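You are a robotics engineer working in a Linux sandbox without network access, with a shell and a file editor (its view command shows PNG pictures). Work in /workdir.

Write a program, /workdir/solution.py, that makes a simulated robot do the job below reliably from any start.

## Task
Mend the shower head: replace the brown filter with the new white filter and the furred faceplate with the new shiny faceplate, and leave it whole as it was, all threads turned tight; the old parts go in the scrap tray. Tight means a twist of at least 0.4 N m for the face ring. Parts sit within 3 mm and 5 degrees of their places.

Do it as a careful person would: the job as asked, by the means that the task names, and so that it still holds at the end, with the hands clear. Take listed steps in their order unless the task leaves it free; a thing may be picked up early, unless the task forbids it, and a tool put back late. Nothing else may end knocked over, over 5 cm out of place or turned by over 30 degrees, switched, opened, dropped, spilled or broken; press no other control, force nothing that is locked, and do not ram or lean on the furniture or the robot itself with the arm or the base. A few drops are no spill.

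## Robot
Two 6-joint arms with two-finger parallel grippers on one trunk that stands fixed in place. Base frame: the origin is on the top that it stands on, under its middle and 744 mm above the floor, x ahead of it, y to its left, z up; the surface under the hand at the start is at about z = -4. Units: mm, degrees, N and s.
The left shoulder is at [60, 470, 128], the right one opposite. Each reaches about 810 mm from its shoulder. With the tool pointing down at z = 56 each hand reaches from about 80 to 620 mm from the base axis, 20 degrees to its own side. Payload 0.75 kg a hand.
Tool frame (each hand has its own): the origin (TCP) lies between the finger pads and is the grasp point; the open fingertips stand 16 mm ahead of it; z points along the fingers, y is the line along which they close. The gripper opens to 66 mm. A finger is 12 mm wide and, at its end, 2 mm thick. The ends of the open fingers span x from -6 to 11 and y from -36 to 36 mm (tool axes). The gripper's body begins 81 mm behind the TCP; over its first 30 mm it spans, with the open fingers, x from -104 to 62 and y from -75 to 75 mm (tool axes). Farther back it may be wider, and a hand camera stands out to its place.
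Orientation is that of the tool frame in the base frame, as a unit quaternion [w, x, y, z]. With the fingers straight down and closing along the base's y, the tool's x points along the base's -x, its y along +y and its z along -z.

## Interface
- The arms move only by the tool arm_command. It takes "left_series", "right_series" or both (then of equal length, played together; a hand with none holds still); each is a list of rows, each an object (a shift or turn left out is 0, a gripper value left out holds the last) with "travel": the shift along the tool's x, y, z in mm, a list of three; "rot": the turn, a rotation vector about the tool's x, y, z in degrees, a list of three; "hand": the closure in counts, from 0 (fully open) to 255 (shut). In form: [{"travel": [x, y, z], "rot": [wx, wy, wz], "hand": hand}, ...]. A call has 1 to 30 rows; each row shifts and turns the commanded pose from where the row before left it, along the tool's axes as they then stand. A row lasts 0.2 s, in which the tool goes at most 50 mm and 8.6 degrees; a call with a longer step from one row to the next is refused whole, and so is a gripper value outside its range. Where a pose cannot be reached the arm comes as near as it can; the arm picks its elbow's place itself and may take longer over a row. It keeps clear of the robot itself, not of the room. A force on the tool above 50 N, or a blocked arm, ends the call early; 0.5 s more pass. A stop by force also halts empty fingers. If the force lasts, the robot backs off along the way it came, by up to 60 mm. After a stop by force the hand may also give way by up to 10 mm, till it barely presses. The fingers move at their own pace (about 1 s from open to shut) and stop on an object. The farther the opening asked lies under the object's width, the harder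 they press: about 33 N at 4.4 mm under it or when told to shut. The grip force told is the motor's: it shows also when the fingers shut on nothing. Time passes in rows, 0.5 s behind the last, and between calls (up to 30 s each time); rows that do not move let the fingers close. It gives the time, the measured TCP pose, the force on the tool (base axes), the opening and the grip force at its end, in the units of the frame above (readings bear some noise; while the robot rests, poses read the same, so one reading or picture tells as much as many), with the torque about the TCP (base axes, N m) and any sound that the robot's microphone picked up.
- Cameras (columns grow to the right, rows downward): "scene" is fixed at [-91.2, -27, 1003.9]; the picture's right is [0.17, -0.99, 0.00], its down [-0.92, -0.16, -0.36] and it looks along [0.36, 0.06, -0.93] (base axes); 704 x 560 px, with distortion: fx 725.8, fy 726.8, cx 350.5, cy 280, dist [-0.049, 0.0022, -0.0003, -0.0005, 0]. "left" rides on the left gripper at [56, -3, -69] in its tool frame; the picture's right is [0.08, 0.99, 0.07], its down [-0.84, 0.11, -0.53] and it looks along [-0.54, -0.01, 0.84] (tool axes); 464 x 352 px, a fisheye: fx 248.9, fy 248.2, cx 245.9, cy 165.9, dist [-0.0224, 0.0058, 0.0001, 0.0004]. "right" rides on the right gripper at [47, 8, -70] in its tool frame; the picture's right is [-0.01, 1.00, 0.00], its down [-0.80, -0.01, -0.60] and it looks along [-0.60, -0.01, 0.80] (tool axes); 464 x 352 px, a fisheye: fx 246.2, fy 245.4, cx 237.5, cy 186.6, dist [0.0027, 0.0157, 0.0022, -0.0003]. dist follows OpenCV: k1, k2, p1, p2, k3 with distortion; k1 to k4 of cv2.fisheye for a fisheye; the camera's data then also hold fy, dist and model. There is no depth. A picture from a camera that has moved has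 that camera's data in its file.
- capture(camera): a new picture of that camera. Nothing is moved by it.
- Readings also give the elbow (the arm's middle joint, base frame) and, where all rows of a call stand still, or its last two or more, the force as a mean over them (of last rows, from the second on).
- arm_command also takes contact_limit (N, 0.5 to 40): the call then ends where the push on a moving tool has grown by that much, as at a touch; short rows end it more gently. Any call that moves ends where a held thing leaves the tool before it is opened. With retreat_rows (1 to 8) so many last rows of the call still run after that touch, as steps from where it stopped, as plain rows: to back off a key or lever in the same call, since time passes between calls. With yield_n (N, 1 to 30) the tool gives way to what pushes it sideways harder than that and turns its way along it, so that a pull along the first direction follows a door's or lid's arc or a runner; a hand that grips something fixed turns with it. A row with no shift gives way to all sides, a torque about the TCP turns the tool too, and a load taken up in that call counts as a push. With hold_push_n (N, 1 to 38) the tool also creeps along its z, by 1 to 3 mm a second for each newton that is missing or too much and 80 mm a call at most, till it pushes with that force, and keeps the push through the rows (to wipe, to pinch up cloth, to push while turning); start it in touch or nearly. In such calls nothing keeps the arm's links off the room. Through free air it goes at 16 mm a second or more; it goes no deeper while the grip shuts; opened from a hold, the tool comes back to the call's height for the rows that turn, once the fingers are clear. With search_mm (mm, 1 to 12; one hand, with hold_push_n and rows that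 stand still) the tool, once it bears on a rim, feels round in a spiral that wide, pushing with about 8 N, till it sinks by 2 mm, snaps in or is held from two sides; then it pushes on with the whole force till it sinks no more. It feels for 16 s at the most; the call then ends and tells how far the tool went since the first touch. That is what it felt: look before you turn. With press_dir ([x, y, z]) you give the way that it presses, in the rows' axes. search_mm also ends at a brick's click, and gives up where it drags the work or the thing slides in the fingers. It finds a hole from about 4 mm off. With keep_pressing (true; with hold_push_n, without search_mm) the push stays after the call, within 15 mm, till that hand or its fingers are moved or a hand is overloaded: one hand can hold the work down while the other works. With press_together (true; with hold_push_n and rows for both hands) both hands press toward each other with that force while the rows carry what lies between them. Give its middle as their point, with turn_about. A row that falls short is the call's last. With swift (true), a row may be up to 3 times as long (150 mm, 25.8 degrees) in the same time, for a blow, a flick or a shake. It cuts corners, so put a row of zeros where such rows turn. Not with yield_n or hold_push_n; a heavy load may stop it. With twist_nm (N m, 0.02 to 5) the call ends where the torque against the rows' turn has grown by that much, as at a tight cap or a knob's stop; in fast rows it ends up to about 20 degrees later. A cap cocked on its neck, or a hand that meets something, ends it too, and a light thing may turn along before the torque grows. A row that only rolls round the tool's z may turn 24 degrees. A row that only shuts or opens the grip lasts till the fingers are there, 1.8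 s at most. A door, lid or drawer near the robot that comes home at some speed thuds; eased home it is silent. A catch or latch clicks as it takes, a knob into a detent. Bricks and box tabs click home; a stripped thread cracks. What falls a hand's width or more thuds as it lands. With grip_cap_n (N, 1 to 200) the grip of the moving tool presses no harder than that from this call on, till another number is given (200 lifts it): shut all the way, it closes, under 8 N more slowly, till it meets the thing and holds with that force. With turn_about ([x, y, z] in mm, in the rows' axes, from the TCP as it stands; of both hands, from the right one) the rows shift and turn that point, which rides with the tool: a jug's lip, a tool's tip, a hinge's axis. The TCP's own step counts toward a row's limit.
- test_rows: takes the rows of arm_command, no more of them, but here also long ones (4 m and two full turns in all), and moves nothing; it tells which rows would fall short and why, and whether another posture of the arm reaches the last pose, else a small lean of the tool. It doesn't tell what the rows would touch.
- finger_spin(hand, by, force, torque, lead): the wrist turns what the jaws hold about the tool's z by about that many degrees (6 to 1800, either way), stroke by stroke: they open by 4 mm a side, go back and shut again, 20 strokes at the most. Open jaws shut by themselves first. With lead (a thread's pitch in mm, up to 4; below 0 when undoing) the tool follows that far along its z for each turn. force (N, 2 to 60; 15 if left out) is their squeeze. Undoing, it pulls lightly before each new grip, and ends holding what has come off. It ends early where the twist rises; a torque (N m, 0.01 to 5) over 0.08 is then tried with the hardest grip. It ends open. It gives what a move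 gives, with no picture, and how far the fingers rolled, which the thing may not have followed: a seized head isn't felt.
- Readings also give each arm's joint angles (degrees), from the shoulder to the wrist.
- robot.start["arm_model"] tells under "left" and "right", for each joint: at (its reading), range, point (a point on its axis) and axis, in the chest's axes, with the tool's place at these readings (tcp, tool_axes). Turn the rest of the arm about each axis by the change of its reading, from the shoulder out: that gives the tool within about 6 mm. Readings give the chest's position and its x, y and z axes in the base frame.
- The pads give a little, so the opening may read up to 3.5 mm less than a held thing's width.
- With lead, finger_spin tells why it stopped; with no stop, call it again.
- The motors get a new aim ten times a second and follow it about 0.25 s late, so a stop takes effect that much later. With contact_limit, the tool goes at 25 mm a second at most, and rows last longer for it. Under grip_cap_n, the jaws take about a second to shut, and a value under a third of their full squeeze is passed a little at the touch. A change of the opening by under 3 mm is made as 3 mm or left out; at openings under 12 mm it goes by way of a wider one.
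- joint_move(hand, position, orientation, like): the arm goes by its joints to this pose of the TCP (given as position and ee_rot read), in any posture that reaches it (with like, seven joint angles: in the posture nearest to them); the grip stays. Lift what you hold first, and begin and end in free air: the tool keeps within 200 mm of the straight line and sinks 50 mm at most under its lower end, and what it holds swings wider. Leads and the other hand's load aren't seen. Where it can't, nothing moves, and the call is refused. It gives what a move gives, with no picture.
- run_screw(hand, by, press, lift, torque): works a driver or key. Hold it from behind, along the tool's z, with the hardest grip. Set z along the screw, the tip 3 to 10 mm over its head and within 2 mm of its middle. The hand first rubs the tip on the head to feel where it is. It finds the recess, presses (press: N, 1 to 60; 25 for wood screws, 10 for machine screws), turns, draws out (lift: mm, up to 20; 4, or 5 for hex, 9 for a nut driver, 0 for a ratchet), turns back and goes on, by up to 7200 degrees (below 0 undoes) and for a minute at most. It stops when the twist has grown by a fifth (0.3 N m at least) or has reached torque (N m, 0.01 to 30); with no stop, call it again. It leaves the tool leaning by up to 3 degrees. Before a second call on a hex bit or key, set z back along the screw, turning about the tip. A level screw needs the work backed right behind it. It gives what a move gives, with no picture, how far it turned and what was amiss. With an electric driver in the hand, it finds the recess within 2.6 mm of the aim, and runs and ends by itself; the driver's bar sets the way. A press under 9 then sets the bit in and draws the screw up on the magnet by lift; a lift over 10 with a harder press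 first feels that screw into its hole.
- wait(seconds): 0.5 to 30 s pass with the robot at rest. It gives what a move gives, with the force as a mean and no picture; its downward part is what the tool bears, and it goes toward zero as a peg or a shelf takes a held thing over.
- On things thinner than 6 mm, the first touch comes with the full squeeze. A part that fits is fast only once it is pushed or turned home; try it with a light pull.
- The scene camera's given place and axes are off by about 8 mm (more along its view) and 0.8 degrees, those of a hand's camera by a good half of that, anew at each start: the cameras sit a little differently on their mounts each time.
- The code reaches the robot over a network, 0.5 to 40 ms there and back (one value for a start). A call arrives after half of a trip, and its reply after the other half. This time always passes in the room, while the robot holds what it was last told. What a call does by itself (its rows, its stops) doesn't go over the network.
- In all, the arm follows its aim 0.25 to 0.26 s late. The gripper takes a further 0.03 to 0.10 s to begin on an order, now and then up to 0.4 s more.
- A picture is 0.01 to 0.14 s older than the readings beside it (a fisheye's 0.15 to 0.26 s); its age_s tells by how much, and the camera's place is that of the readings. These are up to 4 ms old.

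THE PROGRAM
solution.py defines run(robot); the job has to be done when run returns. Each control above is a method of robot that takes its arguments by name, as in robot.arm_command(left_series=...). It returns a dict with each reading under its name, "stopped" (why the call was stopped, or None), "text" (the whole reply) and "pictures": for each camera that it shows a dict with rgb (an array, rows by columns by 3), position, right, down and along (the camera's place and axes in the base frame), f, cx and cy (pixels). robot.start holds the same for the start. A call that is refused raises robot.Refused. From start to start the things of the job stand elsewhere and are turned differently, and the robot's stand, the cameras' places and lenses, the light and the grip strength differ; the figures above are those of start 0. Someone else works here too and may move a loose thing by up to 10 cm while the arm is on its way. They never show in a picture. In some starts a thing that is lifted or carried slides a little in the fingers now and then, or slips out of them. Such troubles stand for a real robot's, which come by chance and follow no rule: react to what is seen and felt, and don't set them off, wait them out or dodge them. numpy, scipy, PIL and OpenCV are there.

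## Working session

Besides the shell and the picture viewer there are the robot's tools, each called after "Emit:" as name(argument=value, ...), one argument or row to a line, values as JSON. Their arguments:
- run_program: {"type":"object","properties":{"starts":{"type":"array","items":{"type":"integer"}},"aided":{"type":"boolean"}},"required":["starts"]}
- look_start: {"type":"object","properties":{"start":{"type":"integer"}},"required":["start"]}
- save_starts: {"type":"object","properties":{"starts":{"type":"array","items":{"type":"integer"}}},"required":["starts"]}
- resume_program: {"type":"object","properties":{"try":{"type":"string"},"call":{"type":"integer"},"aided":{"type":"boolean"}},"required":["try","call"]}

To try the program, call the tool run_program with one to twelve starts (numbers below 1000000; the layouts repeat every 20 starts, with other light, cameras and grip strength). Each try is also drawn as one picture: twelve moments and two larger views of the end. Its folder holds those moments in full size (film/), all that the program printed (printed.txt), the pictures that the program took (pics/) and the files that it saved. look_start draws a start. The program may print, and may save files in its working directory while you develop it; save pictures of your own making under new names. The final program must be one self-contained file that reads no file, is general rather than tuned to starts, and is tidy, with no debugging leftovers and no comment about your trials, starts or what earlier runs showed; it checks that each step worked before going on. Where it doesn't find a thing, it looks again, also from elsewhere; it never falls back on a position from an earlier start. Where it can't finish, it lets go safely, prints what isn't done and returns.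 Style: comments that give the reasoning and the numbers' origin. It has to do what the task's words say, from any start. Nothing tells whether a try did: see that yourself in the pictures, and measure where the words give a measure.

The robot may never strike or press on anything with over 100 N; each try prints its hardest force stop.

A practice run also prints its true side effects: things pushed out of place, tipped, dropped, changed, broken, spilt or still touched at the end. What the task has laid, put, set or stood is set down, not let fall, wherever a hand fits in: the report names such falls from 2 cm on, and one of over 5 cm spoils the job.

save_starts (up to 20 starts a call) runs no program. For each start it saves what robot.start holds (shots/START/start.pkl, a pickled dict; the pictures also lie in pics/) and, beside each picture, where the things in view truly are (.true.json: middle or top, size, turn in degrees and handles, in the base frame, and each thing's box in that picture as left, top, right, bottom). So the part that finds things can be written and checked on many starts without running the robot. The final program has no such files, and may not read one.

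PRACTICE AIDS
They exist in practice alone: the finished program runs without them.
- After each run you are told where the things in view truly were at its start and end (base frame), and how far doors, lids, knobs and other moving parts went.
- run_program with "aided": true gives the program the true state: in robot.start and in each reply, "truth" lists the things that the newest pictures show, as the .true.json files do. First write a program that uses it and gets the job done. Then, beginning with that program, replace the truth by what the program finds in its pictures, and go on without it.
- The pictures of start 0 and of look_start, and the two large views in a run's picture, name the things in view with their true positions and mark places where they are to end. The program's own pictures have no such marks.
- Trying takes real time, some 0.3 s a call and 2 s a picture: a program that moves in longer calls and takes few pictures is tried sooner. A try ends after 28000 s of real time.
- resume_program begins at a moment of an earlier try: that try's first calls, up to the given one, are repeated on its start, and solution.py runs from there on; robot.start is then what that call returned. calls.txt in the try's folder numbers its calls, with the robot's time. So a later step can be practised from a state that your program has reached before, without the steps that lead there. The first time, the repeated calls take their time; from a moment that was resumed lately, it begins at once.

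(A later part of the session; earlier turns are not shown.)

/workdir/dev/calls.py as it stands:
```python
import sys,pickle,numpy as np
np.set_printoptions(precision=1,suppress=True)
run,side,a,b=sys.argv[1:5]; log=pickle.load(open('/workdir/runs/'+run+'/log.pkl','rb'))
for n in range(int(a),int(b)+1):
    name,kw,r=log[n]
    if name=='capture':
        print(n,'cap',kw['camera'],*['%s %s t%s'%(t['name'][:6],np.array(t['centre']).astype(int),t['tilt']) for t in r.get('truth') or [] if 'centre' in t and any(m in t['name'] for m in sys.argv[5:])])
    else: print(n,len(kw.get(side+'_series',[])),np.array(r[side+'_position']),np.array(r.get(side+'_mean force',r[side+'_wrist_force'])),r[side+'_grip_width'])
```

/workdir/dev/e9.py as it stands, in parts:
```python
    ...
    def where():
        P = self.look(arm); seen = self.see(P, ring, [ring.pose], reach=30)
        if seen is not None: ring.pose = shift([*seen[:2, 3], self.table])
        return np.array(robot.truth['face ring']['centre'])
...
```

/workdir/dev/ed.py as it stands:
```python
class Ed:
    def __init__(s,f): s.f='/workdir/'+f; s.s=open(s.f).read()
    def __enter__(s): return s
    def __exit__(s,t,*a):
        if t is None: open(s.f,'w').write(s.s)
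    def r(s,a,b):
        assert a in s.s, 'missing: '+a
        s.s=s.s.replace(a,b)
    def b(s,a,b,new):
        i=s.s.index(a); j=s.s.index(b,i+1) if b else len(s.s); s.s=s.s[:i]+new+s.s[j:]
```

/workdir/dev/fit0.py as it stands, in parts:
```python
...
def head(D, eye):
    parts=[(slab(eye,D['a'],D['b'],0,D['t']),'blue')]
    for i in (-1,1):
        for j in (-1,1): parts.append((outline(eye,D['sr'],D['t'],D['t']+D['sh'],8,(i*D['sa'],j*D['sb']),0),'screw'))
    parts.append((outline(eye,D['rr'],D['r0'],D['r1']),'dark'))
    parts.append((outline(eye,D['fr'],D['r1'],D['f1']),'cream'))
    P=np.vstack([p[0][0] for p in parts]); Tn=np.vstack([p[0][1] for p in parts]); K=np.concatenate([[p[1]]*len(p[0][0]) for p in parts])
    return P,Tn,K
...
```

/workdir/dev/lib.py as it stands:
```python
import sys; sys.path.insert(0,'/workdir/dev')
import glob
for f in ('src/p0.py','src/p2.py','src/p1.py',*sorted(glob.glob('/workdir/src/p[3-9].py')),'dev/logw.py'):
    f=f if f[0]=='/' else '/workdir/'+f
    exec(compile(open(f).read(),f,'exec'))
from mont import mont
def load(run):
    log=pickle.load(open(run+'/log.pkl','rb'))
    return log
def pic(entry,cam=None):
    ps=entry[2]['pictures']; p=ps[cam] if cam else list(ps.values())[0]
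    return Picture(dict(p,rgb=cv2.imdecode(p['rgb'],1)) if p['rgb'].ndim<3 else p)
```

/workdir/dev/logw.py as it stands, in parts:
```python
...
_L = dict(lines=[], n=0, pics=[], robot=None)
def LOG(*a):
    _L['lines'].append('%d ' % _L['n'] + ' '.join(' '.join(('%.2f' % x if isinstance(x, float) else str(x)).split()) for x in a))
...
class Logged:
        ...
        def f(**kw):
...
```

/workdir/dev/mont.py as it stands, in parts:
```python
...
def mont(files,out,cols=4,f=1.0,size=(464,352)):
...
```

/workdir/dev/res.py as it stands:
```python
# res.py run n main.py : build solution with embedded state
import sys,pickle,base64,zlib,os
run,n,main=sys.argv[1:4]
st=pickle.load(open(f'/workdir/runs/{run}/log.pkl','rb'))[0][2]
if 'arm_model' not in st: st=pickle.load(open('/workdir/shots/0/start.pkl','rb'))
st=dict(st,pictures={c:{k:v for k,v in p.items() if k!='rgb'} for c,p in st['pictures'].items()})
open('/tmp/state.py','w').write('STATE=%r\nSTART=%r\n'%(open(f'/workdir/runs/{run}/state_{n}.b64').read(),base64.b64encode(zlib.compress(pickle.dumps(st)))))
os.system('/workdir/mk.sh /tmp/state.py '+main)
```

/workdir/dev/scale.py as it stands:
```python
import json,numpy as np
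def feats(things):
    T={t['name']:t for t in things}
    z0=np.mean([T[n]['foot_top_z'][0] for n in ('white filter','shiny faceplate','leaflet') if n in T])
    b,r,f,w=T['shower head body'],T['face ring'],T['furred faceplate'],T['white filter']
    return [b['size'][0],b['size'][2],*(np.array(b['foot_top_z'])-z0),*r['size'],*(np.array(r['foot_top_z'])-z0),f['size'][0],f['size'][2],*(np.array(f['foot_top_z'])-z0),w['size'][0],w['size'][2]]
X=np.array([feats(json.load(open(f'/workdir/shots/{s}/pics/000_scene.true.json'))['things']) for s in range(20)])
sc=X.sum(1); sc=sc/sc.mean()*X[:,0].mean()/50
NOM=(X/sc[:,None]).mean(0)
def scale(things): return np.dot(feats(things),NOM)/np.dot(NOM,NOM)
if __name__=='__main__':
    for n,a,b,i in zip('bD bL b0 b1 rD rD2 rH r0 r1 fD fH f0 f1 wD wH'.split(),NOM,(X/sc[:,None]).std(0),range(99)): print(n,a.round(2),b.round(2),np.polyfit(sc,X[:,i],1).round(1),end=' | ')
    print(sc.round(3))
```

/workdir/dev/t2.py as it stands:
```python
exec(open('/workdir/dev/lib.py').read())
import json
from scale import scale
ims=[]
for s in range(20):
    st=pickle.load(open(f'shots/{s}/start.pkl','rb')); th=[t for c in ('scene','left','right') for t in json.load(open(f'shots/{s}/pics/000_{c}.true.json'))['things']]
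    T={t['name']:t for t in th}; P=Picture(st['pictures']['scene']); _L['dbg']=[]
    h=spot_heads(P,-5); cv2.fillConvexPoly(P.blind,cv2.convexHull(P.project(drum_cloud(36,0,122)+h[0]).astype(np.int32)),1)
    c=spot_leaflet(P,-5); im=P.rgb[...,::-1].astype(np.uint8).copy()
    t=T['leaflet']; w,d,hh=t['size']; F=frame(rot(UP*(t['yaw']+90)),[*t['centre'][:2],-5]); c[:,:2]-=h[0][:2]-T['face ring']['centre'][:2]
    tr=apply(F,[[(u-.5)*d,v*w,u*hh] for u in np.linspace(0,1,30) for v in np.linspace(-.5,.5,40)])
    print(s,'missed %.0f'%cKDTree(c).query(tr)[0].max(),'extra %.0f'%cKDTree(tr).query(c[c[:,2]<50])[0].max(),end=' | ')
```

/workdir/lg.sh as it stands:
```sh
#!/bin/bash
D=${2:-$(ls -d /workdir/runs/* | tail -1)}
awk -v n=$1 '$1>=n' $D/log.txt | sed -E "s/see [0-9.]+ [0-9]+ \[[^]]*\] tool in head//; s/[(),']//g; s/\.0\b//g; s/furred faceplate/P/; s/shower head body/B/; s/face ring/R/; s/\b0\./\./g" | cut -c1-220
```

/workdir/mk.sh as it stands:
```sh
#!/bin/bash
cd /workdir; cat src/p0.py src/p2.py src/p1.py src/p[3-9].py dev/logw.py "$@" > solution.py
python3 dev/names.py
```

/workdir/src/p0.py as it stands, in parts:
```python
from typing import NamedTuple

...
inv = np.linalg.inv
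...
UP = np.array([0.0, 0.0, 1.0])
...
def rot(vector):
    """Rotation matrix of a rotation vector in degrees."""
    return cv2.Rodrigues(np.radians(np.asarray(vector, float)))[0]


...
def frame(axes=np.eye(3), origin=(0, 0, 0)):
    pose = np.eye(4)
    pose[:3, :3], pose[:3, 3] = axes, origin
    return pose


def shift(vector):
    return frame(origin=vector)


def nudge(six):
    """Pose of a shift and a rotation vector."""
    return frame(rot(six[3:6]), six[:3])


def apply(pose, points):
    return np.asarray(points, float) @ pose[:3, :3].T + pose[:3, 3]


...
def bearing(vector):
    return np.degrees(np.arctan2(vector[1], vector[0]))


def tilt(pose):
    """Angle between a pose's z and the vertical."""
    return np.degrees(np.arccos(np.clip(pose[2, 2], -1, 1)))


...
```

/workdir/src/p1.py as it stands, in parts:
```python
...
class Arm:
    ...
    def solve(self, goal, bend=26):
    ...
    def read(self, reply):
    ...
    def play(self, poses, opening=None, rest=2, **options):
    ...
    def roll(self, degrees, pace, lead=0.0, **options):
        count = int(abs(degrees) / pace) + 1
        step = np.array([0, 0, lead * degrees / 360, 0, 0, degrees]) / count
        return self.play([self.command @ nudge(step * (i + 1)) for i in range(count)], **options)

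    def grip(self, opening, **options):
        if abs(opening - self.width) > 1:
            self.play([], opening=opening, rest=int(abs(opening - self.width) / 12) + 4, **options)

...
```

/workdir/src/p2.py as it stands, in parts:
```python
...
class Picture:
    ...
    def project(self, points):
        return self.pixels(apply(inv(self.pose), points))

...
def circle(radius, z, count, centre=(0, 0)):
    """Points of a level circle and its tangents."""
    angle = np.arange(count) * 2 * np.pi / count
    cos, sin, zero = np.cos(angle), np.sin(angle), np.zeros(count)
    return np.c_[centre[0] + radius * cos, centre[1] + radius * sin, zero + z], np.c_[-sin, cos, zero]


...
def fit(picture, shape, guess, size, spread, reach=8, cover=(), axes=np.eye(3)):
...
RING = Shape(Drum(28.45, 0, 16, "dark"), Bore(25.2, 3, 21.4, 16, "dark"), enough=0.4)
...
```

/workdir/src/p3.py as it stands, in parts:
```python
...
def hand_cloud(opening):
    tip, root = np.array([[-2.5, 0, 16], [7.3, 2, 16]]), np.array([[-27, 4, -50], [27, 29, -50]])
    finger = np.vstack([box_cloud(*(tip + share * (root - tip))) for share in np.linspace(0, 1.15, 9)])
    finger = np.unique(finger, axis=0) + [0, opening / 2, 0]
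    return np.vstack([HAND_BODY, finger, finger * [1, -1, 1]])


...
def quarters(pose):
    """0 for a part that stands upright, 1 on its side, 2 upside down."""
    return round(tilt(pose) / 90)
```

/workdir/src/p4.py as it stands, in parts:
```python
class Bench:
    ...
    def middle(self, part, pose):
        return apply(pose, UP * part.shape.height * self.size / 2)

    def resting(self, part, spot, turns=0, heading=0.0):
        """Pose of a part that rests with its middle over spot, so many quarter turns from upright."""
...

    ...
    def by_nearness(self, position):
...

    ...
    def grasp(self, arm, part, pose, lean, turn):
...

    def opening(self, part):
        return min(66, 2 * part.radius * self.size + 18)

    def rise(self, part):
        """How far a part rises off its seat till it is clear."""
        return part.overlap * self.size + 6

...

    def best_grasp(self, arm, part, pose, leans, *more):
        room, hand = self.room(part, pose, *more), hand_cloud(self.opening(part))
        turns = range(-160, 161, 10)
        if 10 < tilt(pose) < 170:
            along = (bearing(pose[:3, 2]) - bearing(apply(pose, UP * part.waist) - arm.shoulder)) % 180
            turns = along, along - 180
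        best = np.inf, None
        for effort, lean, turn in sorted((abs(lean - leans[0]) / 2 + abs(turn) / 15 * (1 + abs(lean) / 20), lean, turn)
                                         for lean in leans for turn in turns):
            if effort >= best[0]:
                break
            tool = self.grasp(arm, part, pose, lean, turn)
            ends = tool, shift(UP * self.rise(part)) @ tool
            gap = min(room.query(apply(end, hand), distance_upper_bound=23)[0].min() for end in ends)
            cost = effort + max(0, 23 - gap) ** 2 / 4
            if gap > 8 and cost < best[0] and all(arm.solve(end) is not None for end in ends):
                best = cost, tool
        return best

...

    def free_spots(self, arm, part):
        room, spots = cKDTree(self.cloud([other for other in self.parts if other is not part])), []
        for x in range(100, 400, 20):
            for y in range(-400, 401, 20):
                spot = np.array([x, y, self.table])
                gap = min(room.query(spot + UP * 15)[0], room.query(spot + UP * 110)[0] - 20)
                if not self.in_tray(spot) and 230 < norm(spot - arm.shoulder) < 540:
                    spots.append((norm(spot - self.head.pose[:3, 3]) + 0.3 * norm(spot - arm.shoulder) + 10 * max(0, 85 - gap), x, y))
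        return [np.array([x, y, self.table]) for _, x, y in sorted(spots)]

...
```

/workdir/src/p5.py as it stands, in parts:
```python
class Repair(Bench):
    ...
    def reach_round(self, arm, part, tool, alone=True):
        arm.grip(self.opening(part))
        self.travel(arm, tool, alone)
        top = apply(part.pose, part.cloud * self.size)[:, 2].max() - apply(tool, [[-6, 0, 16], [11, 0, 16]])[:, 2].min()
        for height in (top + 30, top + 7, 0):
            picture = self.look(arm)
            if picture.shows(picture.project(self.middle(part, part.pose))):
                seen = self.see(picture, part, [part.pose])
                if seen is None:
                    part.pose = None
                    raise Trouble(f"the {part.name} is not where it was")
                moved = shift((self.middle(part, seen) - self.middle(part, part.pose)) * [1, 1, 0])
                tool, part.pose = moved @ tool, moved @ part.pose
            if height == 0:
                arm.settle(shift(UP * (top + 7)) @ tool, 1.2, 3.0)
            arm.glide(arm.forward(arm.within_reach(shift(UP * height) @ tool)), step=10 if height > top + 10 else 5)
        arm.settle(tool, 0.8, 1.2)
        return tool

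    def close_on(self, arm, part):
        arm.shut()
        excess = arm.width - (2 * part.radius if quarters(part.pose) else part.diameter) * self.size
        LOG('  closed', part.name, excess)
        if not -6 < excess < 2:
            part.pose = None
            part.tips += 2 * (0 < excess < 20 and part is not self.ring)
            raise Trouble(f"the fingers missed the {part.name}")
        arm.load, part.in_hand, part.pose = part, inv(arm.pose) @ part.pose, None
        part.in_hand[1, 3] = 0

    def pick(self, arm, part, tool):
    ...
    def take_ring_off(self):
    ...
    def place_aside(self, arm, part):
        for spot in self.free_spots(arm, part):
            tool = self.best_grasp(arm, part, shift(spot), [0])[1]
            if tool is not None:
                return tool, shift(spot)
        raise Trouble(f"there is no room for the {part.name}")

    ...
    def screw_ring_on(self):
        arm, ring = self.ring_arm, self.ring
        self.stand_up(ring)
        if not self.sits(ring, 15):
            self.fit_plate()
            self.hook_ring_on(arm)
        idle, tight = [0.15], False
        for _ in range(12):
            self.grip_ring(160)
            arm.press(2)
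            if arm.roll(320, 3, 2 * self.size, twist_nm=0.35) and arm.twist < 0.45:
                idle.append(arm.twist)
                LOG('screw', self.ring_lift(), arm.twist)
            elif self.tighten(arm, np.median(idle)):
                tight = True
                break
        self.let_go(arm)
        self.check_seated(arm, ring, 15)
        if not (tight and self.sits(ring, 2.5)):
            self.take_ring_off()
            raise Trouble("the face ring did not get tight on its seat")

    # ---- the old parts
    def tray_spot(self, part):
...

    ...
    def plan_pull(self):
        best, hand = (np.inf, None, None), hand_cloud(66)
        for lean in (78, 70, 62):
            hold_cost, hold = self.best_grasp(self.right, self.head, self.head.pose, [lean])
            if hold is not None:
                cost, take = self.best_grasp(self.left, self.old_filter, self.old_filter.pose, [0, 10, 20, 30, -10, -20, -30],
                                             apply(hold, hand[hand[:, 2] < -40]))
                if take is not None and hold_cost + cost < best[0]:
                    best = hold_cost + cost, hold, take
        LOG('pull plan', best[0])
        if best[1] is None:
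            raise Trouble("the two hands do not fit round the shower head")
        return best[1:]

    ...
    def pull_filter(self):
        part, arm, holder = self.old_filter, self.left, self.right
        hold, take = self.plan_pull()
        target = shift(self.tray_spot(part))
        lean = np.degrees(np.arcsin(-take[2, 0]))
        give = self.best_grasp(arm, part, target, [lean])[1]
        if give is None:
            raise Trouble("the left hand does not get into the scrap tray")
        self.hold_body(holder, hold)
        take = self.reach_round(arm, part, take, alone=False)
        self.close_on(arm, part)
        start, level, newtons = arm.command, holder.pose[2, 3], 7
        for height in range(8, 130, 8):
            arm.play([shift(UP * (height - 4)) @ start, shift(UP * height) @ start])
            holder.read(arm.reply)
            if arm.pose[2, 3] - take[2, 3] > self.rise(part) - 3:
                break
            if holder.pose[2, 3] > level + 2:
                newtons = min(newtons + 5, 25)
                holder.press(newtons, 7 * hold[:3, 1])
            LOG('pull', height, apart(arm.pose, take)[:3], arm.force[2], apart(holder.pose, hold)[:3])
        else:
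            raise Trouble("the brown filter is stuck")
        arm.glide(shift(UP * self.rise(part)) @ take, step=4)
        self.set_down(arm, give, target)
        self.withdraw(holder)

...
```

View /workdir/v/a.png

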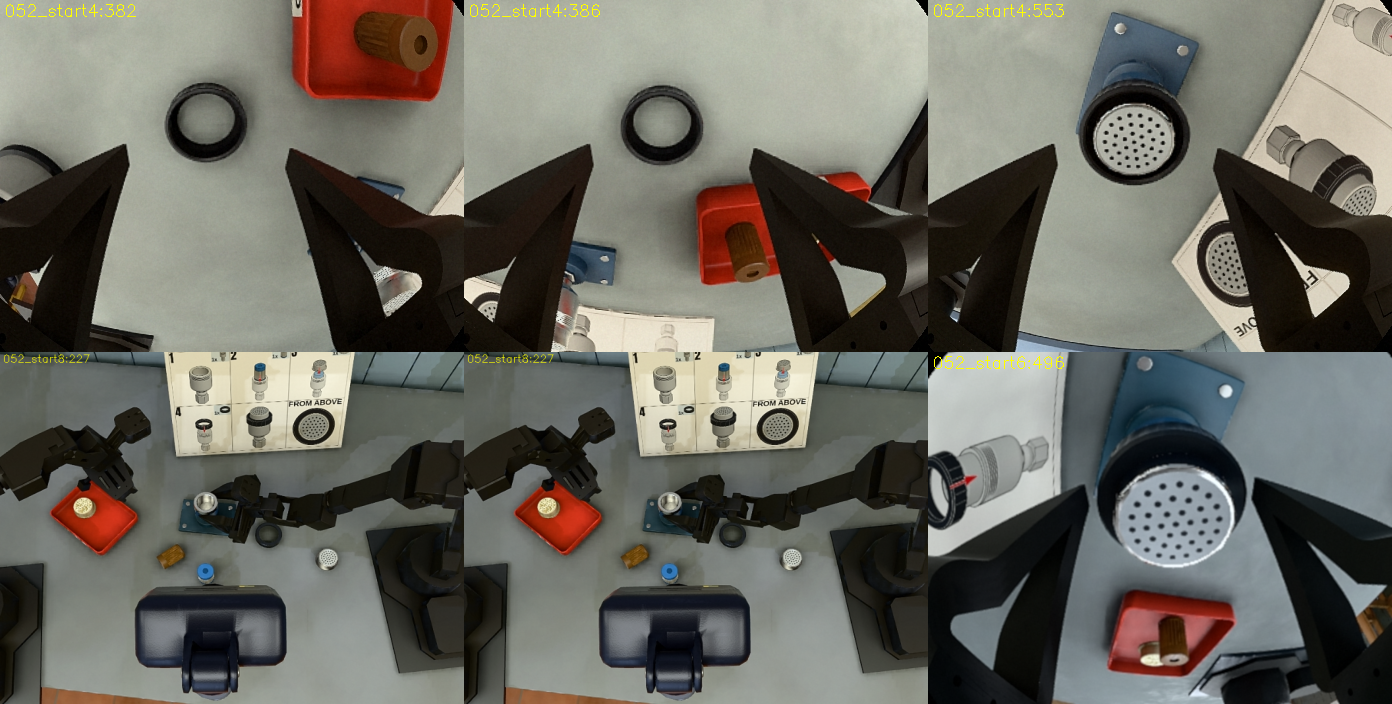

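```bash
cd /workdir && ./lg.sh 425 runs/052_start6 | grep -vE "^[0-9]+ see|tint" | cut -c1-220; python3 - <<'E'
import pickle
log=pickle.load(open('/workdir/runs/052_start6/log.pkl','rb'))
for n in range(500,506): r=log[n][2]; print(n,r['clock'],r['left_torque'],r['left_joint angles'],r['left_finger_force'])
print(log[505][2]['text'][:900])
E
grep -h " tight " runs/04[0237]*/log.txt runs/05[12]*/log.txt | grep -v "STEP\|TROUBLE" | sed 's/0\././g' | cut -c1-170 | head -40
```

```text
427 recognised shiny faceplate [1.] 74 array[312. 55. 91.] 0
427 SITS shiny faceplate [ .68 .04 -.48] .48 2
427 plan R .00 left .00
436 closed R .19
451 hooked [ .21 -.69 -9.16] [ 1.02 -.12 -.79]
459 closed R .29
464 screw 3.98 .17
472 closed R -.41
477 screw 2.01 .15
485 closed R -.01
490 screw .74 .17
500 closed R .29
505 ! arm_command 1070.30 {stopped: stopped in row 27 left hand: the held thing left the tool; the commanded pose is now the measured one stopped in row 27 left hand: the held thing left the tool; the commanded pose is n
505 TROUBLE the R has left the fingers
506 truth [white filter [306 60 71] 63 5 shiny faceplate [305 61 93] -161 5 R [306 61 83] 99 5 P [276 340 6] -130 0 leaflet [476 -71 128] -91 0 B [308 58 43] -98 5 scrap tray [270 304 6] -97 0 brown filter [265 268 23] -
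516 STEP screw the R tight
519 recognised R [.85] 45 array[311. 55. 80.] 1
519 SITS R [ .23 -.25 -.59] .95 15
534 closed R -.71
536 ! arm_command 1126.60 {stopped: stopped in row 4 left hand: the torque grew by the amount asked; the commanded pose is now the measured one stopped in row 4 left hand: the torque grew by the amount asked; the command
544 closed R -.41
555 tight .15 [ . -.08 .18 .25 .21 .46 .55 .58 .67 .62 .69 .78]
559 recognised R [.73 .54] 35 array[311. 55. 80.] 1
560 truth [R [310 56 81] 90 0 B [310 56 41] -101 0]
560 SITS R [ .19 -.14 -.63] .65 15
560 SITS R [ .19 -.14 -.63] .65 2.50
560 STEP take the hands away
562 END
563 truth [white filter [310 56 70] 60 0 shiny faceplate [310 56 91] -165 0 R [310 56 81] 90 0 P [276 340 6] -130 0 leaflet [476 -71 128] -91 0 B [310 56 41] -101 0 scrap tray [270 304 6] -97 0 brown filter [265 268 23] 
500 1042.6 [0.07, 0.18, -0.03] [58.6, 27.8, 0.0, 75.3, 0.8, 77.6, 158.1] 32.1
501 1044.2 [0.17, 0.24, -0.02] [58.6, 27.8, 0.0, 75.3, 0.8, 77.6, 158.1] 32.0
502 1051.5 [0.2, 0.2, 0.14] [58.4, 27.9, 0.0, 75.3, 0.8, 77.6, 75.1] 31.4
503 1057.4 [0.16, -0.23, 0.15] [58.4, 28.1, 0.0, 75.1, 0.6, 77.5, -6.3] 32.1
504 1063.3 [-0.22, -0.27, 0.67] [58.5, 28.1, 0.0, 75.1, 0.7, 77.2, -85.5] 31.4
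505 1070.3 [0.05, 0.07, -0.02] [57.5, 28.2, 0.0, 73.7, -0.1, 73.6, -161.4] 26.2
clock: 1070.3
left_position: [331.0, 45.8, 103.0]
left_ee_rot: [0.024, 0.942, -0.332, 0.03]
left_wrist_force: [1.3, -1.6, -1.8]
left_mean force: [16.82, -21.05, 4.61]
left_torque: [0.05, 0.07, -0.02]
left_grip_width: 0.0
left_finger_force: 26.2
left_joint angles: [57.5, 28.2, 0.0, 73.7, -0.1, 73.6, -161.4]
left_elbow: [164.9, 306.0, 363.9]
right_position: [288.8, -396.6, 239.4]
right_ee_rot: [-0.005, -0.117, 0.993, 0.012]
right_wrist_force: [1.5, 0.5, 0.9]
right_mean force: [1.83, 0.41, 1.45]
right_torque: [-0.01, 0.06, 0.0]
right_grip_width: 66.1
right_finger_force: 0.1
right_joint angles: [16.6, -22.2, 0.0, 110.2, 1.4, 92.4, 3.2]
right_elbow: [4.1, -486.9, 427.9]
left joints allow a turn about the tool's z of: [10.0, -330.0]
chest position: [0.2, 0.0, 128.0]
chest axes: [[1.0, 0.0, 0.0], [0.0, 1.0, 0.0], [0.0, 0.0, 1.0]]
stopped in row 27 (left hand): the held thing left the tool; the 
437 tight .13 [. .1 .46 .68 .74]
434 tight .16 [. .11 .4 .46 .52 .64 .71 .76]
441 tight .10 [. .11 .26 .35 .3 .14 .14 .16 .28 .25 .57 .64 .76]
436 tight .15 [. .11 .56 .63 .61 .57 .55 .34 .33 .38 .45 .59 .73]
417 tight .15 [. .11 .47 .79]
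428 tight .12 [. .11 .51 .61 .7 .74]
430 tight .15 [. .29 .46 .58 .57 .57 .52 .49 .44 .39 .36 .34 .1 .15 .15 .36 .42 .57 .64 .74]
464 tight .13 [. .11 .25 .32 .41 .41 .5 .56 .62 .72 .79]
441 tight .13 [. .08 .14 .31 .52 .53 .67 .7 .77]
416 tight .12 [. .03 .41 .64 .68 .74]
436 tight .14 [. .04 .35 .33 .3 .22 .11 .1 .12 .21 .3 .36 .42 .54 .59 .66 .66 .69 .63 .63 .67 .66 .67 .69 .31 .24 .33 .4 .39 .42 .51 .55 .57 .73]
444 tight .15 [. .13 .39 .67 .7 .8 ]
475 tight .15 [ . -.02 .18 .22 .28 .19 .15 .21 .27 .35 .36 .39 .45 .51 .53 .6 .59 .68 .76]
418 tight .15 [. .09 .38 .52 .59 .65 .72 .86]
450 tight .16 [ . -.06 .28 .24 .32 .46 .51 .53 .64 .68 .79]
398 tight .15 [. .01 .27 .34 .36 .43 .49 .54 .57 .65 .75]
497 tight .15 [. .02 . .52 .56 .49 .41 .33 .37 .18 .17 .18 .44 .56 .73]
414 tight .15 [. .25 .33 .04 .16 .17 .07 .26 .39 .49 .51 .57 .55 .6 .66 .72 .69 .62 .66 .74]
434 tight .15 [. .01 .4 .68 .73]
441 tight .13 [. .03 .41 .64 .69 .73]
392 tight .13 [. .1 .42 .63 .71 .79]
434 tight .15 [. .17 .53 .65 .77]
482 tight .15 [. .13 .47 .54 .64 .65 .66 .63 .55 .53 .49 .48 .36 .21 .21 .28 .54 .65 .77]
459 tight .15 [. .26 .45 .5 .55 .62 .69 .74]
429 tight .15 [. . .39 .54 .48 .44 .4 .36 .14 .17 .16 .2 .46 .53 .67 .74]
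624 tight .14 [ . -.02 -.04 -.04 .01 -.05 -.03 -.03 -.04 -.03 -.04 -.05 -.03 -.01 -.02 -.02 -.03 -.07 -.04 -.02 -.03 -.05 -.04 -.03 -.02 -.01 -.03 -.05 -.02 -.05 -.02 -.0
698 tight .14 [ . -.01 -.03 -.04 -.02 -.02 -.03 -.05 -.05 -.03 -.03 -.05 -.03 -.04 -.02 .01 -.01 -.03 -.04 -.02 -.03 -.02 -.01 -.02 .01 -. -. -.05 -.05 -.02 -.02 -.05 -.0
770 tight .13 [ . -.01 -. -.01 -.01 -.03 .01 -.06 -.02 -.04 -.05 -. -. -.02 -.02 -. -.01 .01 -.02 -.01 -.02 -.04 .02 -.04 -.04 -.03 -.01 -.03 -.02 -.02 -.06 -.03 -.01 -.0
526 tight .10 [. .05 .26 .32 .37 .42 .51 .55 .6 .65 .71 .8 ]
596 tight .15 [. .11 .29 .4 .43 .4 .44 .38 .26 .22 .17 .22 .34 .44 .47 .53 .64 .64 .71 .7 .76]
563 tight .14 [. .19 .45 .52 .67 .68 .64 .46 .51 .59 .75]
481 tight .15 [ . -. -. . -.01 -.03 -.07 -.12 -.08 -.05 -.05 -.05 -.08 -.07 -.06 -.07 -.05 -.06 -.07 -.04 -.08 -.03 -.09 -.05 -.04 -.1 -.06 -.1 -.07 -.09 -.11 -.04 -.06 -
549 tight .15 [ . .01 -.05 .01 -.02 -.07 -.08 -.02 -.07 -.06 -.07 -.07 -.04 -.06 -.13 -.02 -.07 -.09 -.08 -.08 -.07 -.06 -.04 -.08 -.06 -.07 .18 .6 .54 .49 .53 .31 .35 .2
657 tight .15 [. .2 .29 .14 .12 .11 .46 .54 .55 .65 .67 .72]
555 tight .15 [ . -.08 .18 .25 .21 .46 .55 .58 .67 .62 .69 .78]
591 tight .13 [. .25 .63 .66 .73]
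```

```bash
cd /workdir && python3 - <<'E'
import sys; sys.path.insert(0,'dev')
from ed import Ed
with Ed('src/p1.py') as e:
    e.b("    def roll(","    def grip(",'''    def roll(self, degrees, pace, lead=0.0, twist=None):
        count = int(abs(degrees) / pace) + 1
        step = np.array([0, 0, lead * degrees / 360, 0, 0, degrees]) / count
        options = {"twist_nm": twist} if twist else {}
        for rows in np.array_split(range(count), (count + 27) // 28):
            if not self.play([self.command @ nudge(step * (i + 1)) for i in range(len(rows))], **options):
                return False
            if twist:
                options["twist_nm"] = float(twist - max(np.sign(degrees) * self.twist - 0.2, 0))
                if options["twist_nm"] < 0.15:
                    return False
        return True

''')
with Ed('src/p5.py') as e:
    e.r("twist_nm=0.4 if stroke else 5)","twist=0.4 if stroke else None)")
    e.r("if arm.roll(320, 3, 2 * self.size, twist_nm=0.35) and arm.twist < 0.45:","if arm.roll(320, 3, 2 * self.size, twist=0.35):")
with Ed('dev/e14.py') as e:
    e.r("'twist_nm' not in options and ","")
E
cat > dev/t_fr.py <<'E'
import lib
from lib import *
os.chdir('/tmp'); ims=[]
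for run,ns in (('052_start4',(382,386,670)),('052_start5',None),('052_start6',None),('052_start7',None)):
    log=load('/workdir/runs/'+run); fits=pickle.load(open('/workdir/runs/'+run+'/fits.pkl','rb')); L=open('/workdir/runs/'+run+'/log.txt').read().split('\n')
    if ns is None: ns=[int(l.split()[0]) for l in L if 'recognised face ring' in l and 'array' in l and float(l.split('])')[0].split(',')[-1])<20][:1]
    for n in ns:
        _,tag,cam,blind,pose,size,share=[f for f in fits if f[0]==n and 'ring' in f[1]][-1]
        p=pic(log[n]); p.pose=cam; p.blind=cv2.imdecode(blind,0); c=p.project(apply(pose,UP*8)).astype(int)
        for g in (None,pose,pose@shift(UP*16*size)@frame(rot([180,0,0]))):
            im=cv2.resize(np.clip(255*(p.rgb[c[1]-50:c[1]+50,c[0]-66:c[0]+66,::-1]/255)**.5,0,255).astype(np.uint8),None,fx=4,fy=4,interpolation=cv2.INTER_CUBIC)
            if g is not None:
                s=fit(p,RING,g,size,(8,8,1.5,.7,.7,.1),8); _,uv,t,sh=lib._L['last']; print(run,n,'%.2f'%sh,s.count,s.pose[:3,3])
                for b in t: cv2.circle(im,tuple(int(v) for v in (b+.5-c+[66,50])*4),2,(0,0,255),-1)
                for b in uv: cv2.circle(im,tuple(int(v) for v in (b+.5-c+[66,50])*4),2,(0,255,0),-1)
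            ims.append(im)
mont(ims[:3]+ims[9:12],'/workdir/v/a.png',3,1)
E
cd dev; python3 t_fr.py
```

```text
052_start4 382 0.54 69 [149.64 113.59  -5.48]
052_start4 382 0.45 73 [149.57 113.63   9.93]
052_start4 386 0.57 73 [149.62 113.71  -6.4 ]
052_start4 386 0.47 74 [149.44 113.67   9.11]
052_start4 670 0.56 72 [220.31  20.83  -5.31]
052_start4 670 0.45 73 [220.25  20.97  10.21]
052_start6 423 0.81 105 [148.28 162.07  -7.3 ]
052_start6 423 0.41 63 [148.36 162.04   8.03]
```

View /workdir/v/a.png

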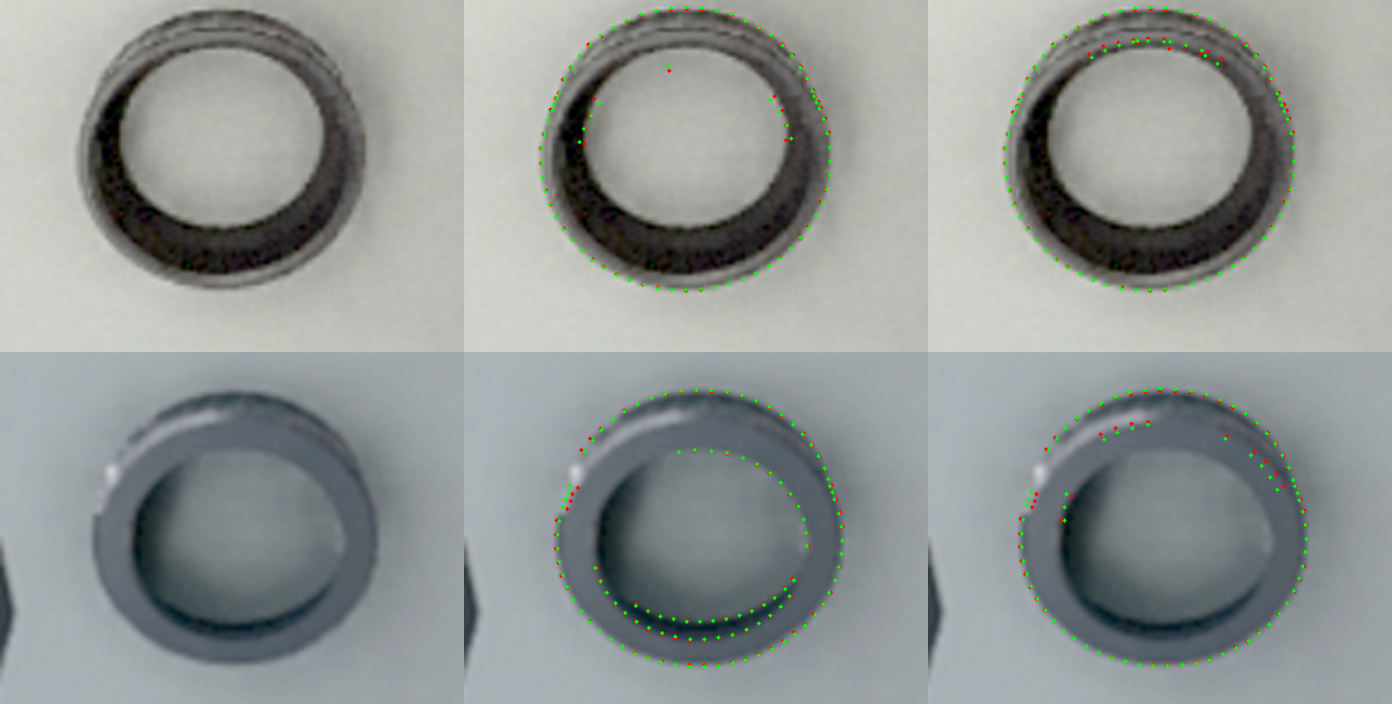

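```bash
cd /workdir && python3 - <<'E'
import sys; sys.path.insert(0,'dev')
from ed import Ed
with Ed('src/p2.py') as e:
    e.r("(tangents * np.where(through, -1, 1)[:, None])[shown]","(tangents * np.where(through == (eye[2] > z), -1, 1)[:, None])[shown]")
E
cd dev; python3 t_fr.py; for v in "25.2, 0" "24.5, 0" "25.2, 1.5" "24.6, 3"; do echo $v; sed "s/^os.chdir/RING = Shape(Drum(28.45, 0, 16, 'dark'), Bore($v, 21.4, 16, 'dark'), enough=0.4); os.chdir/" t_fr.py > /tmp/t2.py; PYTHONPATH=. python3 /tmp/t2.py | awk '{printf "%s ",$3}'; echo; done; python3 t_fr.py >/dev/null
```

```text
052_start4 382 0.54 69 [149.64 113.59  -5.48]
052_start4 382 0.74 120 [149.54 113.77  10.17]
052_start4 386 0.57 73 [149.62 113.71  -6.4 ]
052_start4 386 0.73 117 [149.42 113.64   9.38]
052_start4 670 0.56 72 [220.31  20.83  -5.31]
052_start4 670 0.77 125 [220.22  20.99  10.32]
052_start6 423 0.81 105 [148.28 162.07  -7.3 ]
052_start6 423 0.41 63 [148.32 162.02   7.93]
25.2, 0

24.5, 0

25.2, 1.5

24.6, 3
Traceback (most recent call last):
  File "/tmp/t2.py", line 1, in <module>
    import lib
  File "/workdir/dev/lib.py", line 5, in <module>
    exec(compile(open(f).read(),f,'exec'))
    ~~~~^^^^^^^^^^^^^^^^^^^^^^^^^^^^^^^^^^
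  File "/workdir/src/p0.py", line 3, in <module>
    import cv2
ModuleNotFoundError: No module named 'cv2'
Traceback (most recent call last):
  File "/tmp/t2.py", line 1, in <module>
    import lib
  File "/workdir/dev/lib.py", line 5, in <module>
    exec(compile(open(f).read(),f,'exec'))
    ~~~~^^^^^^^^^^^^^^^^^^^^^^^^^^^^^^^^^^
  File "/workdir/src/p0.py", line 3, in <module>
    import cv2
ModuleNotFoundError: No module named 'cv2'
Traceback (most recent call last):
  File "/tmp/t2.py", line 1, in <module>
    import lib
  File "/workdir/dev/lib.py", line 5, in <module>
    exec(compile(open(f).read(),f,'exec'))
    ~~~~^^^^^^^^^^^^^^^^^^^^^^^^^^^^^^^^^^
  File "/workdir/src/p0.py", line 3, in <module>
    import cv2
ModuleNotFoundError: No module named 'cv2'
Traceback (most recent call last):
  File "/tmp/t2.py", line 1, in <module>
    import lib
  File "/workdir/dev/lib.py", line 5, in <module>
    exec(compile(open(f).read(),f,'exec'))
    ~~~~^^^^^^^^^^^^^^^^^^^^^^^^^^^^^^^^^^
  File "/workdir/src/p0.py", line 3, in <module>
    import cv2
ModuleNotFoundError: No module named 'cv2'
```

View /workdir/v/a.png

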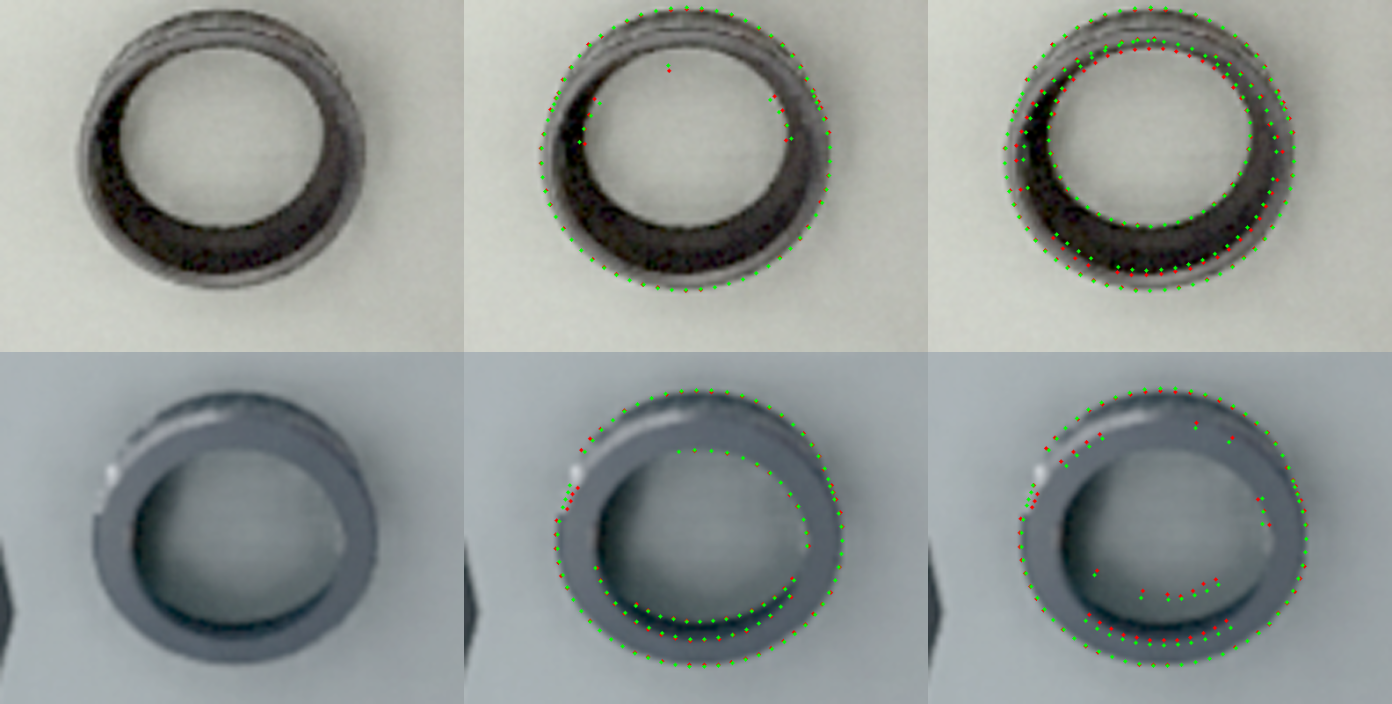

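```bash
cd /workdir/dev && cat >> lib.py <<'E'
def bench(run,n):
    import base64,zlib
    class Fake: start=pickle.load(open('/workdir/runs/%s/log.pkl'%run,'rb'))[0][2]
    st=pickle.loads(zlib.decompress(base64.b64decode(open('/workdir/runs/%s/state_%d.b64'%(run,n)).read())))
    B=Repair(Fake); vars(B).update(st['bench'])
    for p,dd in zip(B.parts,st['parts']): vars(p).update(dd)
    for a,dd in zip(B.arms,st['arms']): vars(a).update(dd)
    return B
E
python3 - <<'E'
from lib import *
B=bench('052_start8',279); part=B.old_filter; pose=part.pose; print(bearing(pose[:3,2]),B.middle(part,pose))
room=B.room(part,pose); h=hand_cloud(B.opening(part))
for arm in B.arms:
    along=(bearing(pose[:3,2])-bearing(apply(pose,UP*27)-arm.shoulder))%180
    for turn in (along,along-180):
        o=[]
        for lean in (0,10,20,-15,30,40,-30):
            t=B.grasp(arm,part,pose,lean,turn); d,i=room.query(apply(t,h)); k=d.argmin()
            o.append('%d:%.0f%s%s'%(lean,d[k],h[k].astype(int),'' if arm.solve(t) is not None else 'X'))
        print(arm.side,'%.0f'%turn,*o)
t=B.resting(part,B.tray_spot(part),1,bearing(B.tray[:3,1]))
print([[B.best_grasp(a,part,t,[l])[0] for l in (0,10,20,-15,30,40)] for a in B.arms])
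E
cd ..; python3 dev/calls.py 052_start8 left 209 226; cat dev/slides.py; python3 dev/slides.py '05[12]*' | head -20
```

```text
119.51436449899181 [104.72  52.72  10.01]
left 23 0:2[ -2 -77 -70] 10:1[ -2 -77 -79] 20:1[-13 -77 -70] -15:3[ 19 -77 -79] 30:4[-24 -77 -79] 40:6[-35 -77 -70] -30:7[ 30 -77 -70]
left -157 0:1[ -2  77 -70] 10:3[-13  77 -70] 20:4[-35  77 -70] -15:2[ 19  77 -70] 30:4[-35  77 -70] 40:8[ 30 -77 -98] -30:4[ 30  77 -79]
right 34 0:1[ -2  77 -70] 10:3[-13  77 -70] 20:4[-35  77 -70] -15:2[ 19  77 -70] 30:4[-35  77 -70] 40:8[ 30 -77 -98] -30:4[ 30  77 -79]X
right -146 0:2[ -2 -77 -70] 10:1[ -2 -77 -79] 20:1[-13 -77 -70] -15:3[ 19 -77 -79] 30:4[-24 -77 -79]X 40:6[-35 -77 -70]X -30:7[ 30 -77 -70]
[[np.float64(24.597709116000512), np.float64(30.001045509355897), np.float64(34.77844875129345), np.float64(34.20116020820435), np.float64(44.54005915805079), inf], [inf, inf, inf, inf, inf, inf]]
209 8 [240.   -6.2 132.2] [ 0.1 -0.8  2.8] 51.8
210 cap left
211 7 [240.   -6.3 116.9] [ 0.4 -1.5  2.6] 51.8
212 3 [239.5  -4.1 116.1] [-0.5  1.1 -1.6] 51.8
213 3 [239.7  -4.6 116.3] [-0.2  0.8 -1. ] 51.8
214 3 [239.8  -5.3 116.5] [ 1.  -1.2 -0.8] 51.8
215 8 [239.9  -7.4 117.4] [ 2.4 -4.3  0. ] 33.7
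216 6 [239.9  -7.4 117.4] [ 2.4 -4.2 -0.2] 33.0
217 4 [239.7  -6.1 118.8] [ 2.9 -4.1 -7.3] 33.0
218 4 [239.7  -6.2 123.6] [ 1.3 -2.9 -7.5] 33.0
219 4 [239.8  -6.  128.5] [ 2.  -4.1 -8.2] 33.0
220 4 [239.2  -5.3 136.3] [ 1.9 -3.  -7.9] 33.0
221 4 [239.1  -4.7 142.8] [ 1.5 -1.4 -7.5] 33.0
222 4 [239.3  -4.9 149.9] [ 0.7 -0.2 -7.3] 33.0
223 4 [239.8  -6.3 162.7] [ 0.4  0.4 -5.1] 33.0
224 4 [238.6  -4.6 163. ] [  4.6 -10.5   1.1] 33.0
225 6 [239.5  -3.9 198.8] [ 0.6  0.7 -4.6] 33.0
226 14 [254.9 132.  214.8] [-1.3  1.4 -1.9] 0.0
import pickle,glob,sys,re,numpy as np
for d in sorted(glob.glob('/workdir/runs/'+sys.argv[1])):
    L=open(d+'/log.txt').read().split('\n'); held=None
    for l in L:
        m=re.match(r'(\d+) closed (\w+ \w+)',l)
        if m: held=m.group(2); at=m.group(1)
        if re.match(r'\d+ (down|slid|hooked|undo|screw|tight|TROUBLE|!)',l): held=None
        if re.match(r'\d+ trial',l): held='face ring'
        m=re.match(r'(\d+) see (\w+ \w+) ([\d.]+) \d+ \[(.*)\]',l)
        if m and m.group(2)==held:
            v=np.array(m.group(4).split(),float)
            if np.linalg.norm(v[:3])>3.5 or np.linalg.norm(v[3:])>5: print(d[14:],at,l)
051_start0 243 249 see brown filter 0.86 42 [ 3.45 -1.23 1.19 -0.11 1.37 -0.13]
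051_start2 163 175 see brown filter 0.80 43 [ 3.49 -4.98 -0.88 -6.65 -2.89 0.99]
052_start0 435 438 see face ring 0.83 98 [-0.69 1.25 -0.71 6.33 4.44 -0.02]
052_start4 211 224 see brown filter 0.87 45 [ 4.25 -4.53 -0.77 -5.13 -4.49 0.14]
052_start4 596 605 see face ring 0.50 60 [ 0.94 -2.12 -3.67 -12.09 -5.1 -0.09]
052_start4 639 643 see face ring 0.43 52 [ 0.92 -1.63 -6.77 -5.66 -3.71 -0.02]
052_start5 283 288 see white filter 0.62 26 [ 0.11 0.42 -3.4 8.67 4.74 -0. ]
052_start5 283 288 see white filter 0.69 29 [ 0.12 0.42 -3.45 8.6 4.73 -0.01]
052_start5 543 547 see face ring 0.72 88 [-0.13 -0.56 -5.25 -1.24 0.47 -0. ]
052_start6 215 227 see brown filter 0.94 48 [ 3.72 -1.52 -0.57 -1.96 -4.52 0.32]
052_start7 233 246 see brown filter 0.98 51 [ 1.44 -4.88 0.05 -6.24 -1.98 0.25]
052_start7 289 294 see brown filter 0.82 36 [-0.86 0.08 6.7 2.57 4.81 0.22]
```

```bash
cd /workdir && python3 - <<'E'
import sys; sys.path.insert(0,'dev')
from ed import Ed
with Ed('src/p4.py') as e:
    e.b("    def opening(","    def rise(",'''    def span(self, part, in_hand):
        """A part's greatest width along the line in which the fingers close."""
        return (part.shape.height if abs(in_hand[1, 2]) > 0.7 else 2 * part.radius) * self.size

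    def opening(self, part, in_hand):
        return min(66, self.span(part, in_hand) + 18)

''')
    e.b("    def best_grasp(","    def free_spots(",'''    def best_grasp(self, arm, part, pose, lean, *more, by_ends=False):
        room, hand = self.room(part, pose, *more), None
        turns = sorted(range(-160, 161, 10), key=abs)
        if 10 < tilt(pose) < 170:
            along = (bearing(pose[:3, 2]) - bearing(apply(pose, UP * part.waist) - arm.shoulder) + 90 * by_ends) % 180
            turns = along, along - 180
        best = np.inf, None
        for turn in turns:
            effort = abs(turn) / 15 * (1 + abs(lean) / 20)
            if effort < best[0]:
                tool = self.grasp(arm, part, pose, lean, turn)
                hand = hand_cloud(self.opening(part, inv(tool) @ pose)) if hand is None else hand
                ends = tool, shift(UP * self.rise(part)) @ tool
                gap = min(room.query(apply(end, hand), distance_upper_bound=23)[0].min() for end in ends)
                cost = effort + max(0, 23 - gap) ** 2 / 4
                if gap > 8 and cost < best[0] and all(arm.solve(end) is not None for end in ends):
                    best = cost, tool
        return best

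    def plan(self, part, target, arms=None, leans=(0, 10, 20, -15, 30, 40)):
        best = np.inf, None
        long_and_lying = quarters(part.pose) == 1 and part.shape.height > 2 * part.radius
        for by_ends, lean, arm in product({False, long_and_lying}, leans, arms or self.by_nearness(target[:3, 3])):
            effort = abs(lean) / 3 + (lean / 10) ** 2 + 15 * by_ends
            if effort < best[0]:
                (take_cost, take), (give_cost, give) = (self.best_grasp(arm, part, pose, lean, by_ends=by_ends) for pose in (part.pose, target))
                if effort + take_cost + give_cost < best[0]:
                    best = effort + take_cost + give_cost, (arm, take, give)
        if best[1]: LOG('plan', part.name, best[0], best[1][0].side, 180 - tilt(best[1][1]))
        return best[1]

''')
with Ed('src/p0.py') as e:
    e.r("from typing","from itertools import product\nfrom typing")
with Ed('src/p5.py') as e:
    e.r("""        arm.grip(self.opening(part))
        self.travel""","""        arm.grip(self.opening(part, inv(tool) @ part.pose))
        self.travel""")
    e.r("""        excess = arm.width - (2 * part.radius if quarters(part.pose) else part.diameter) * self.size
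""","""        in_hand = inv(arm.pose) @ part.pose
        excess = arm.width - (self.span(part, in_hand) if quarters(part.pose) else part.diameter * self.size)
""")
    e.r("""        arm.load, part.in_hand, part.pose = part, inv(arm.pose) @ part.pose, None
        part.in_hand[1, 3] = 0
""","""        in_hand[1, 3] -= self.middle(part, in_hand)[1]
        arm.load, part.in_hand, part.pose = part, in_hand, None
""")
    e.r("arm.grip(self.opening(part))","arm.grip(self.opening(part, part.in_hand))")
    e.r("shift(spot), [0])[1]","shift(spot), 0)[1]")
    e.r("self.head.pose, [lean])","self.head.pose, lean)")
    e.r("target, [lean])[1]","target, lean)[1]")
    e.b("            if hold is not None:\n                cost, take","        LOG('pull plan'",'''            for other_lean in (0, 10, -10, 20, -20, 30, -30):
                effort = hold_cost + abs(other_lean) / 2
                if effort < best[0]:
                    cost, take = self.best_grasp(self.left, self.old_filter, self.old_filter.pose, other_lean, apply(hold, hand[hand[:, 2] < -40]))
                    if effort + cost < best[0]:
                        best = effort + cost, hold, take
''')
    e.r("""            self.take_ring_off()
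            raise""","""            self.take_ring_off()
            ring.pose = None
            raise""")
E
cd dev; python3 - <<'E'
import lib
from lib import *
for run in ('052_start8','052_start0','051_start1'):
    L=open('/workdir/runs/'+run+'/log.txt').read().split('\n')
    n=[int(l.split()[0]) for l in L if 'STEP fit the white' in l or 'STEP scrap the brown' in l]; n=279 if run=='052_start8' else [int(l.split()[0]) for l in L if 'STEP fit the white' in l][0]
    B=bench(run,n); part=B.old_filter; t=B.resting(part,B.tray_spot(part),1,bearing(B.tray[:3,1]))
    print(run,B.plan(part,t) is not None,lib._L['lines'][-1:], apply(inv(B.tray),B.middle(part,part.pose)),bearing((inv(B.tray)@part.pose)[:3,2]),apply(inv(B.tray),B.old_plate.pose[:3,3]),B.tray_half); lib._L['lines']=[]
for d in sorted(glob.glob('/workdir/runs/04[23]_*')):
    L=open(d+'/log.txt').read().split('\n'); l=[l for l in L if 'pull plan' in l]
    if l: B=bench(d.split('/')[-1],int(l[0].split()[0])); B.plan_pull(); print(l[0].split()[-1],lib._L['lines'][-1].split()[-1],end=' | ')
E
```

```text
052_start8 True ['0 plan brown filter 36.90 left 0.00'] [-251.13  -21.58   15.99] 75.4535505951832 [34.99 -0.66  3.28] [80.64 62.91]
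052_start0 False [] [ 10.24 -32.74  19.72] 150.42837686692258 [34.72 -0.68  2.76] [84.54 61.74]
051_start1 False [] [-43.58 -37.24  22.77] 85.70329356242577 [33.68 -0.61  4.07] [82.5  68.75]
11.46 11.46 | 11.89 11.89 | 8.98 8.98 | 8.36 8.36 | 21.79 21.79 | 15.43 15.43 | 24.54 24.54 | 7.00 7.00 | 22.61 22.61 | 28.80 28.80 | 25.01 25.01 | 24.51 24.51 | 9.28 9.28 | 7.00 7.00 | 
```

```bash
cd /workdir && cat dev/e6.py; tail -2 runs/052_start4/calls.txt | cut -c1-100; python3 dev/res.py 052_start4 374 dev/e6.py
```

```text
def main(robot):
    restore(robot).mend(); LOG('END')
755 1439.4 s arm_command
756 1439.4 s capture
```

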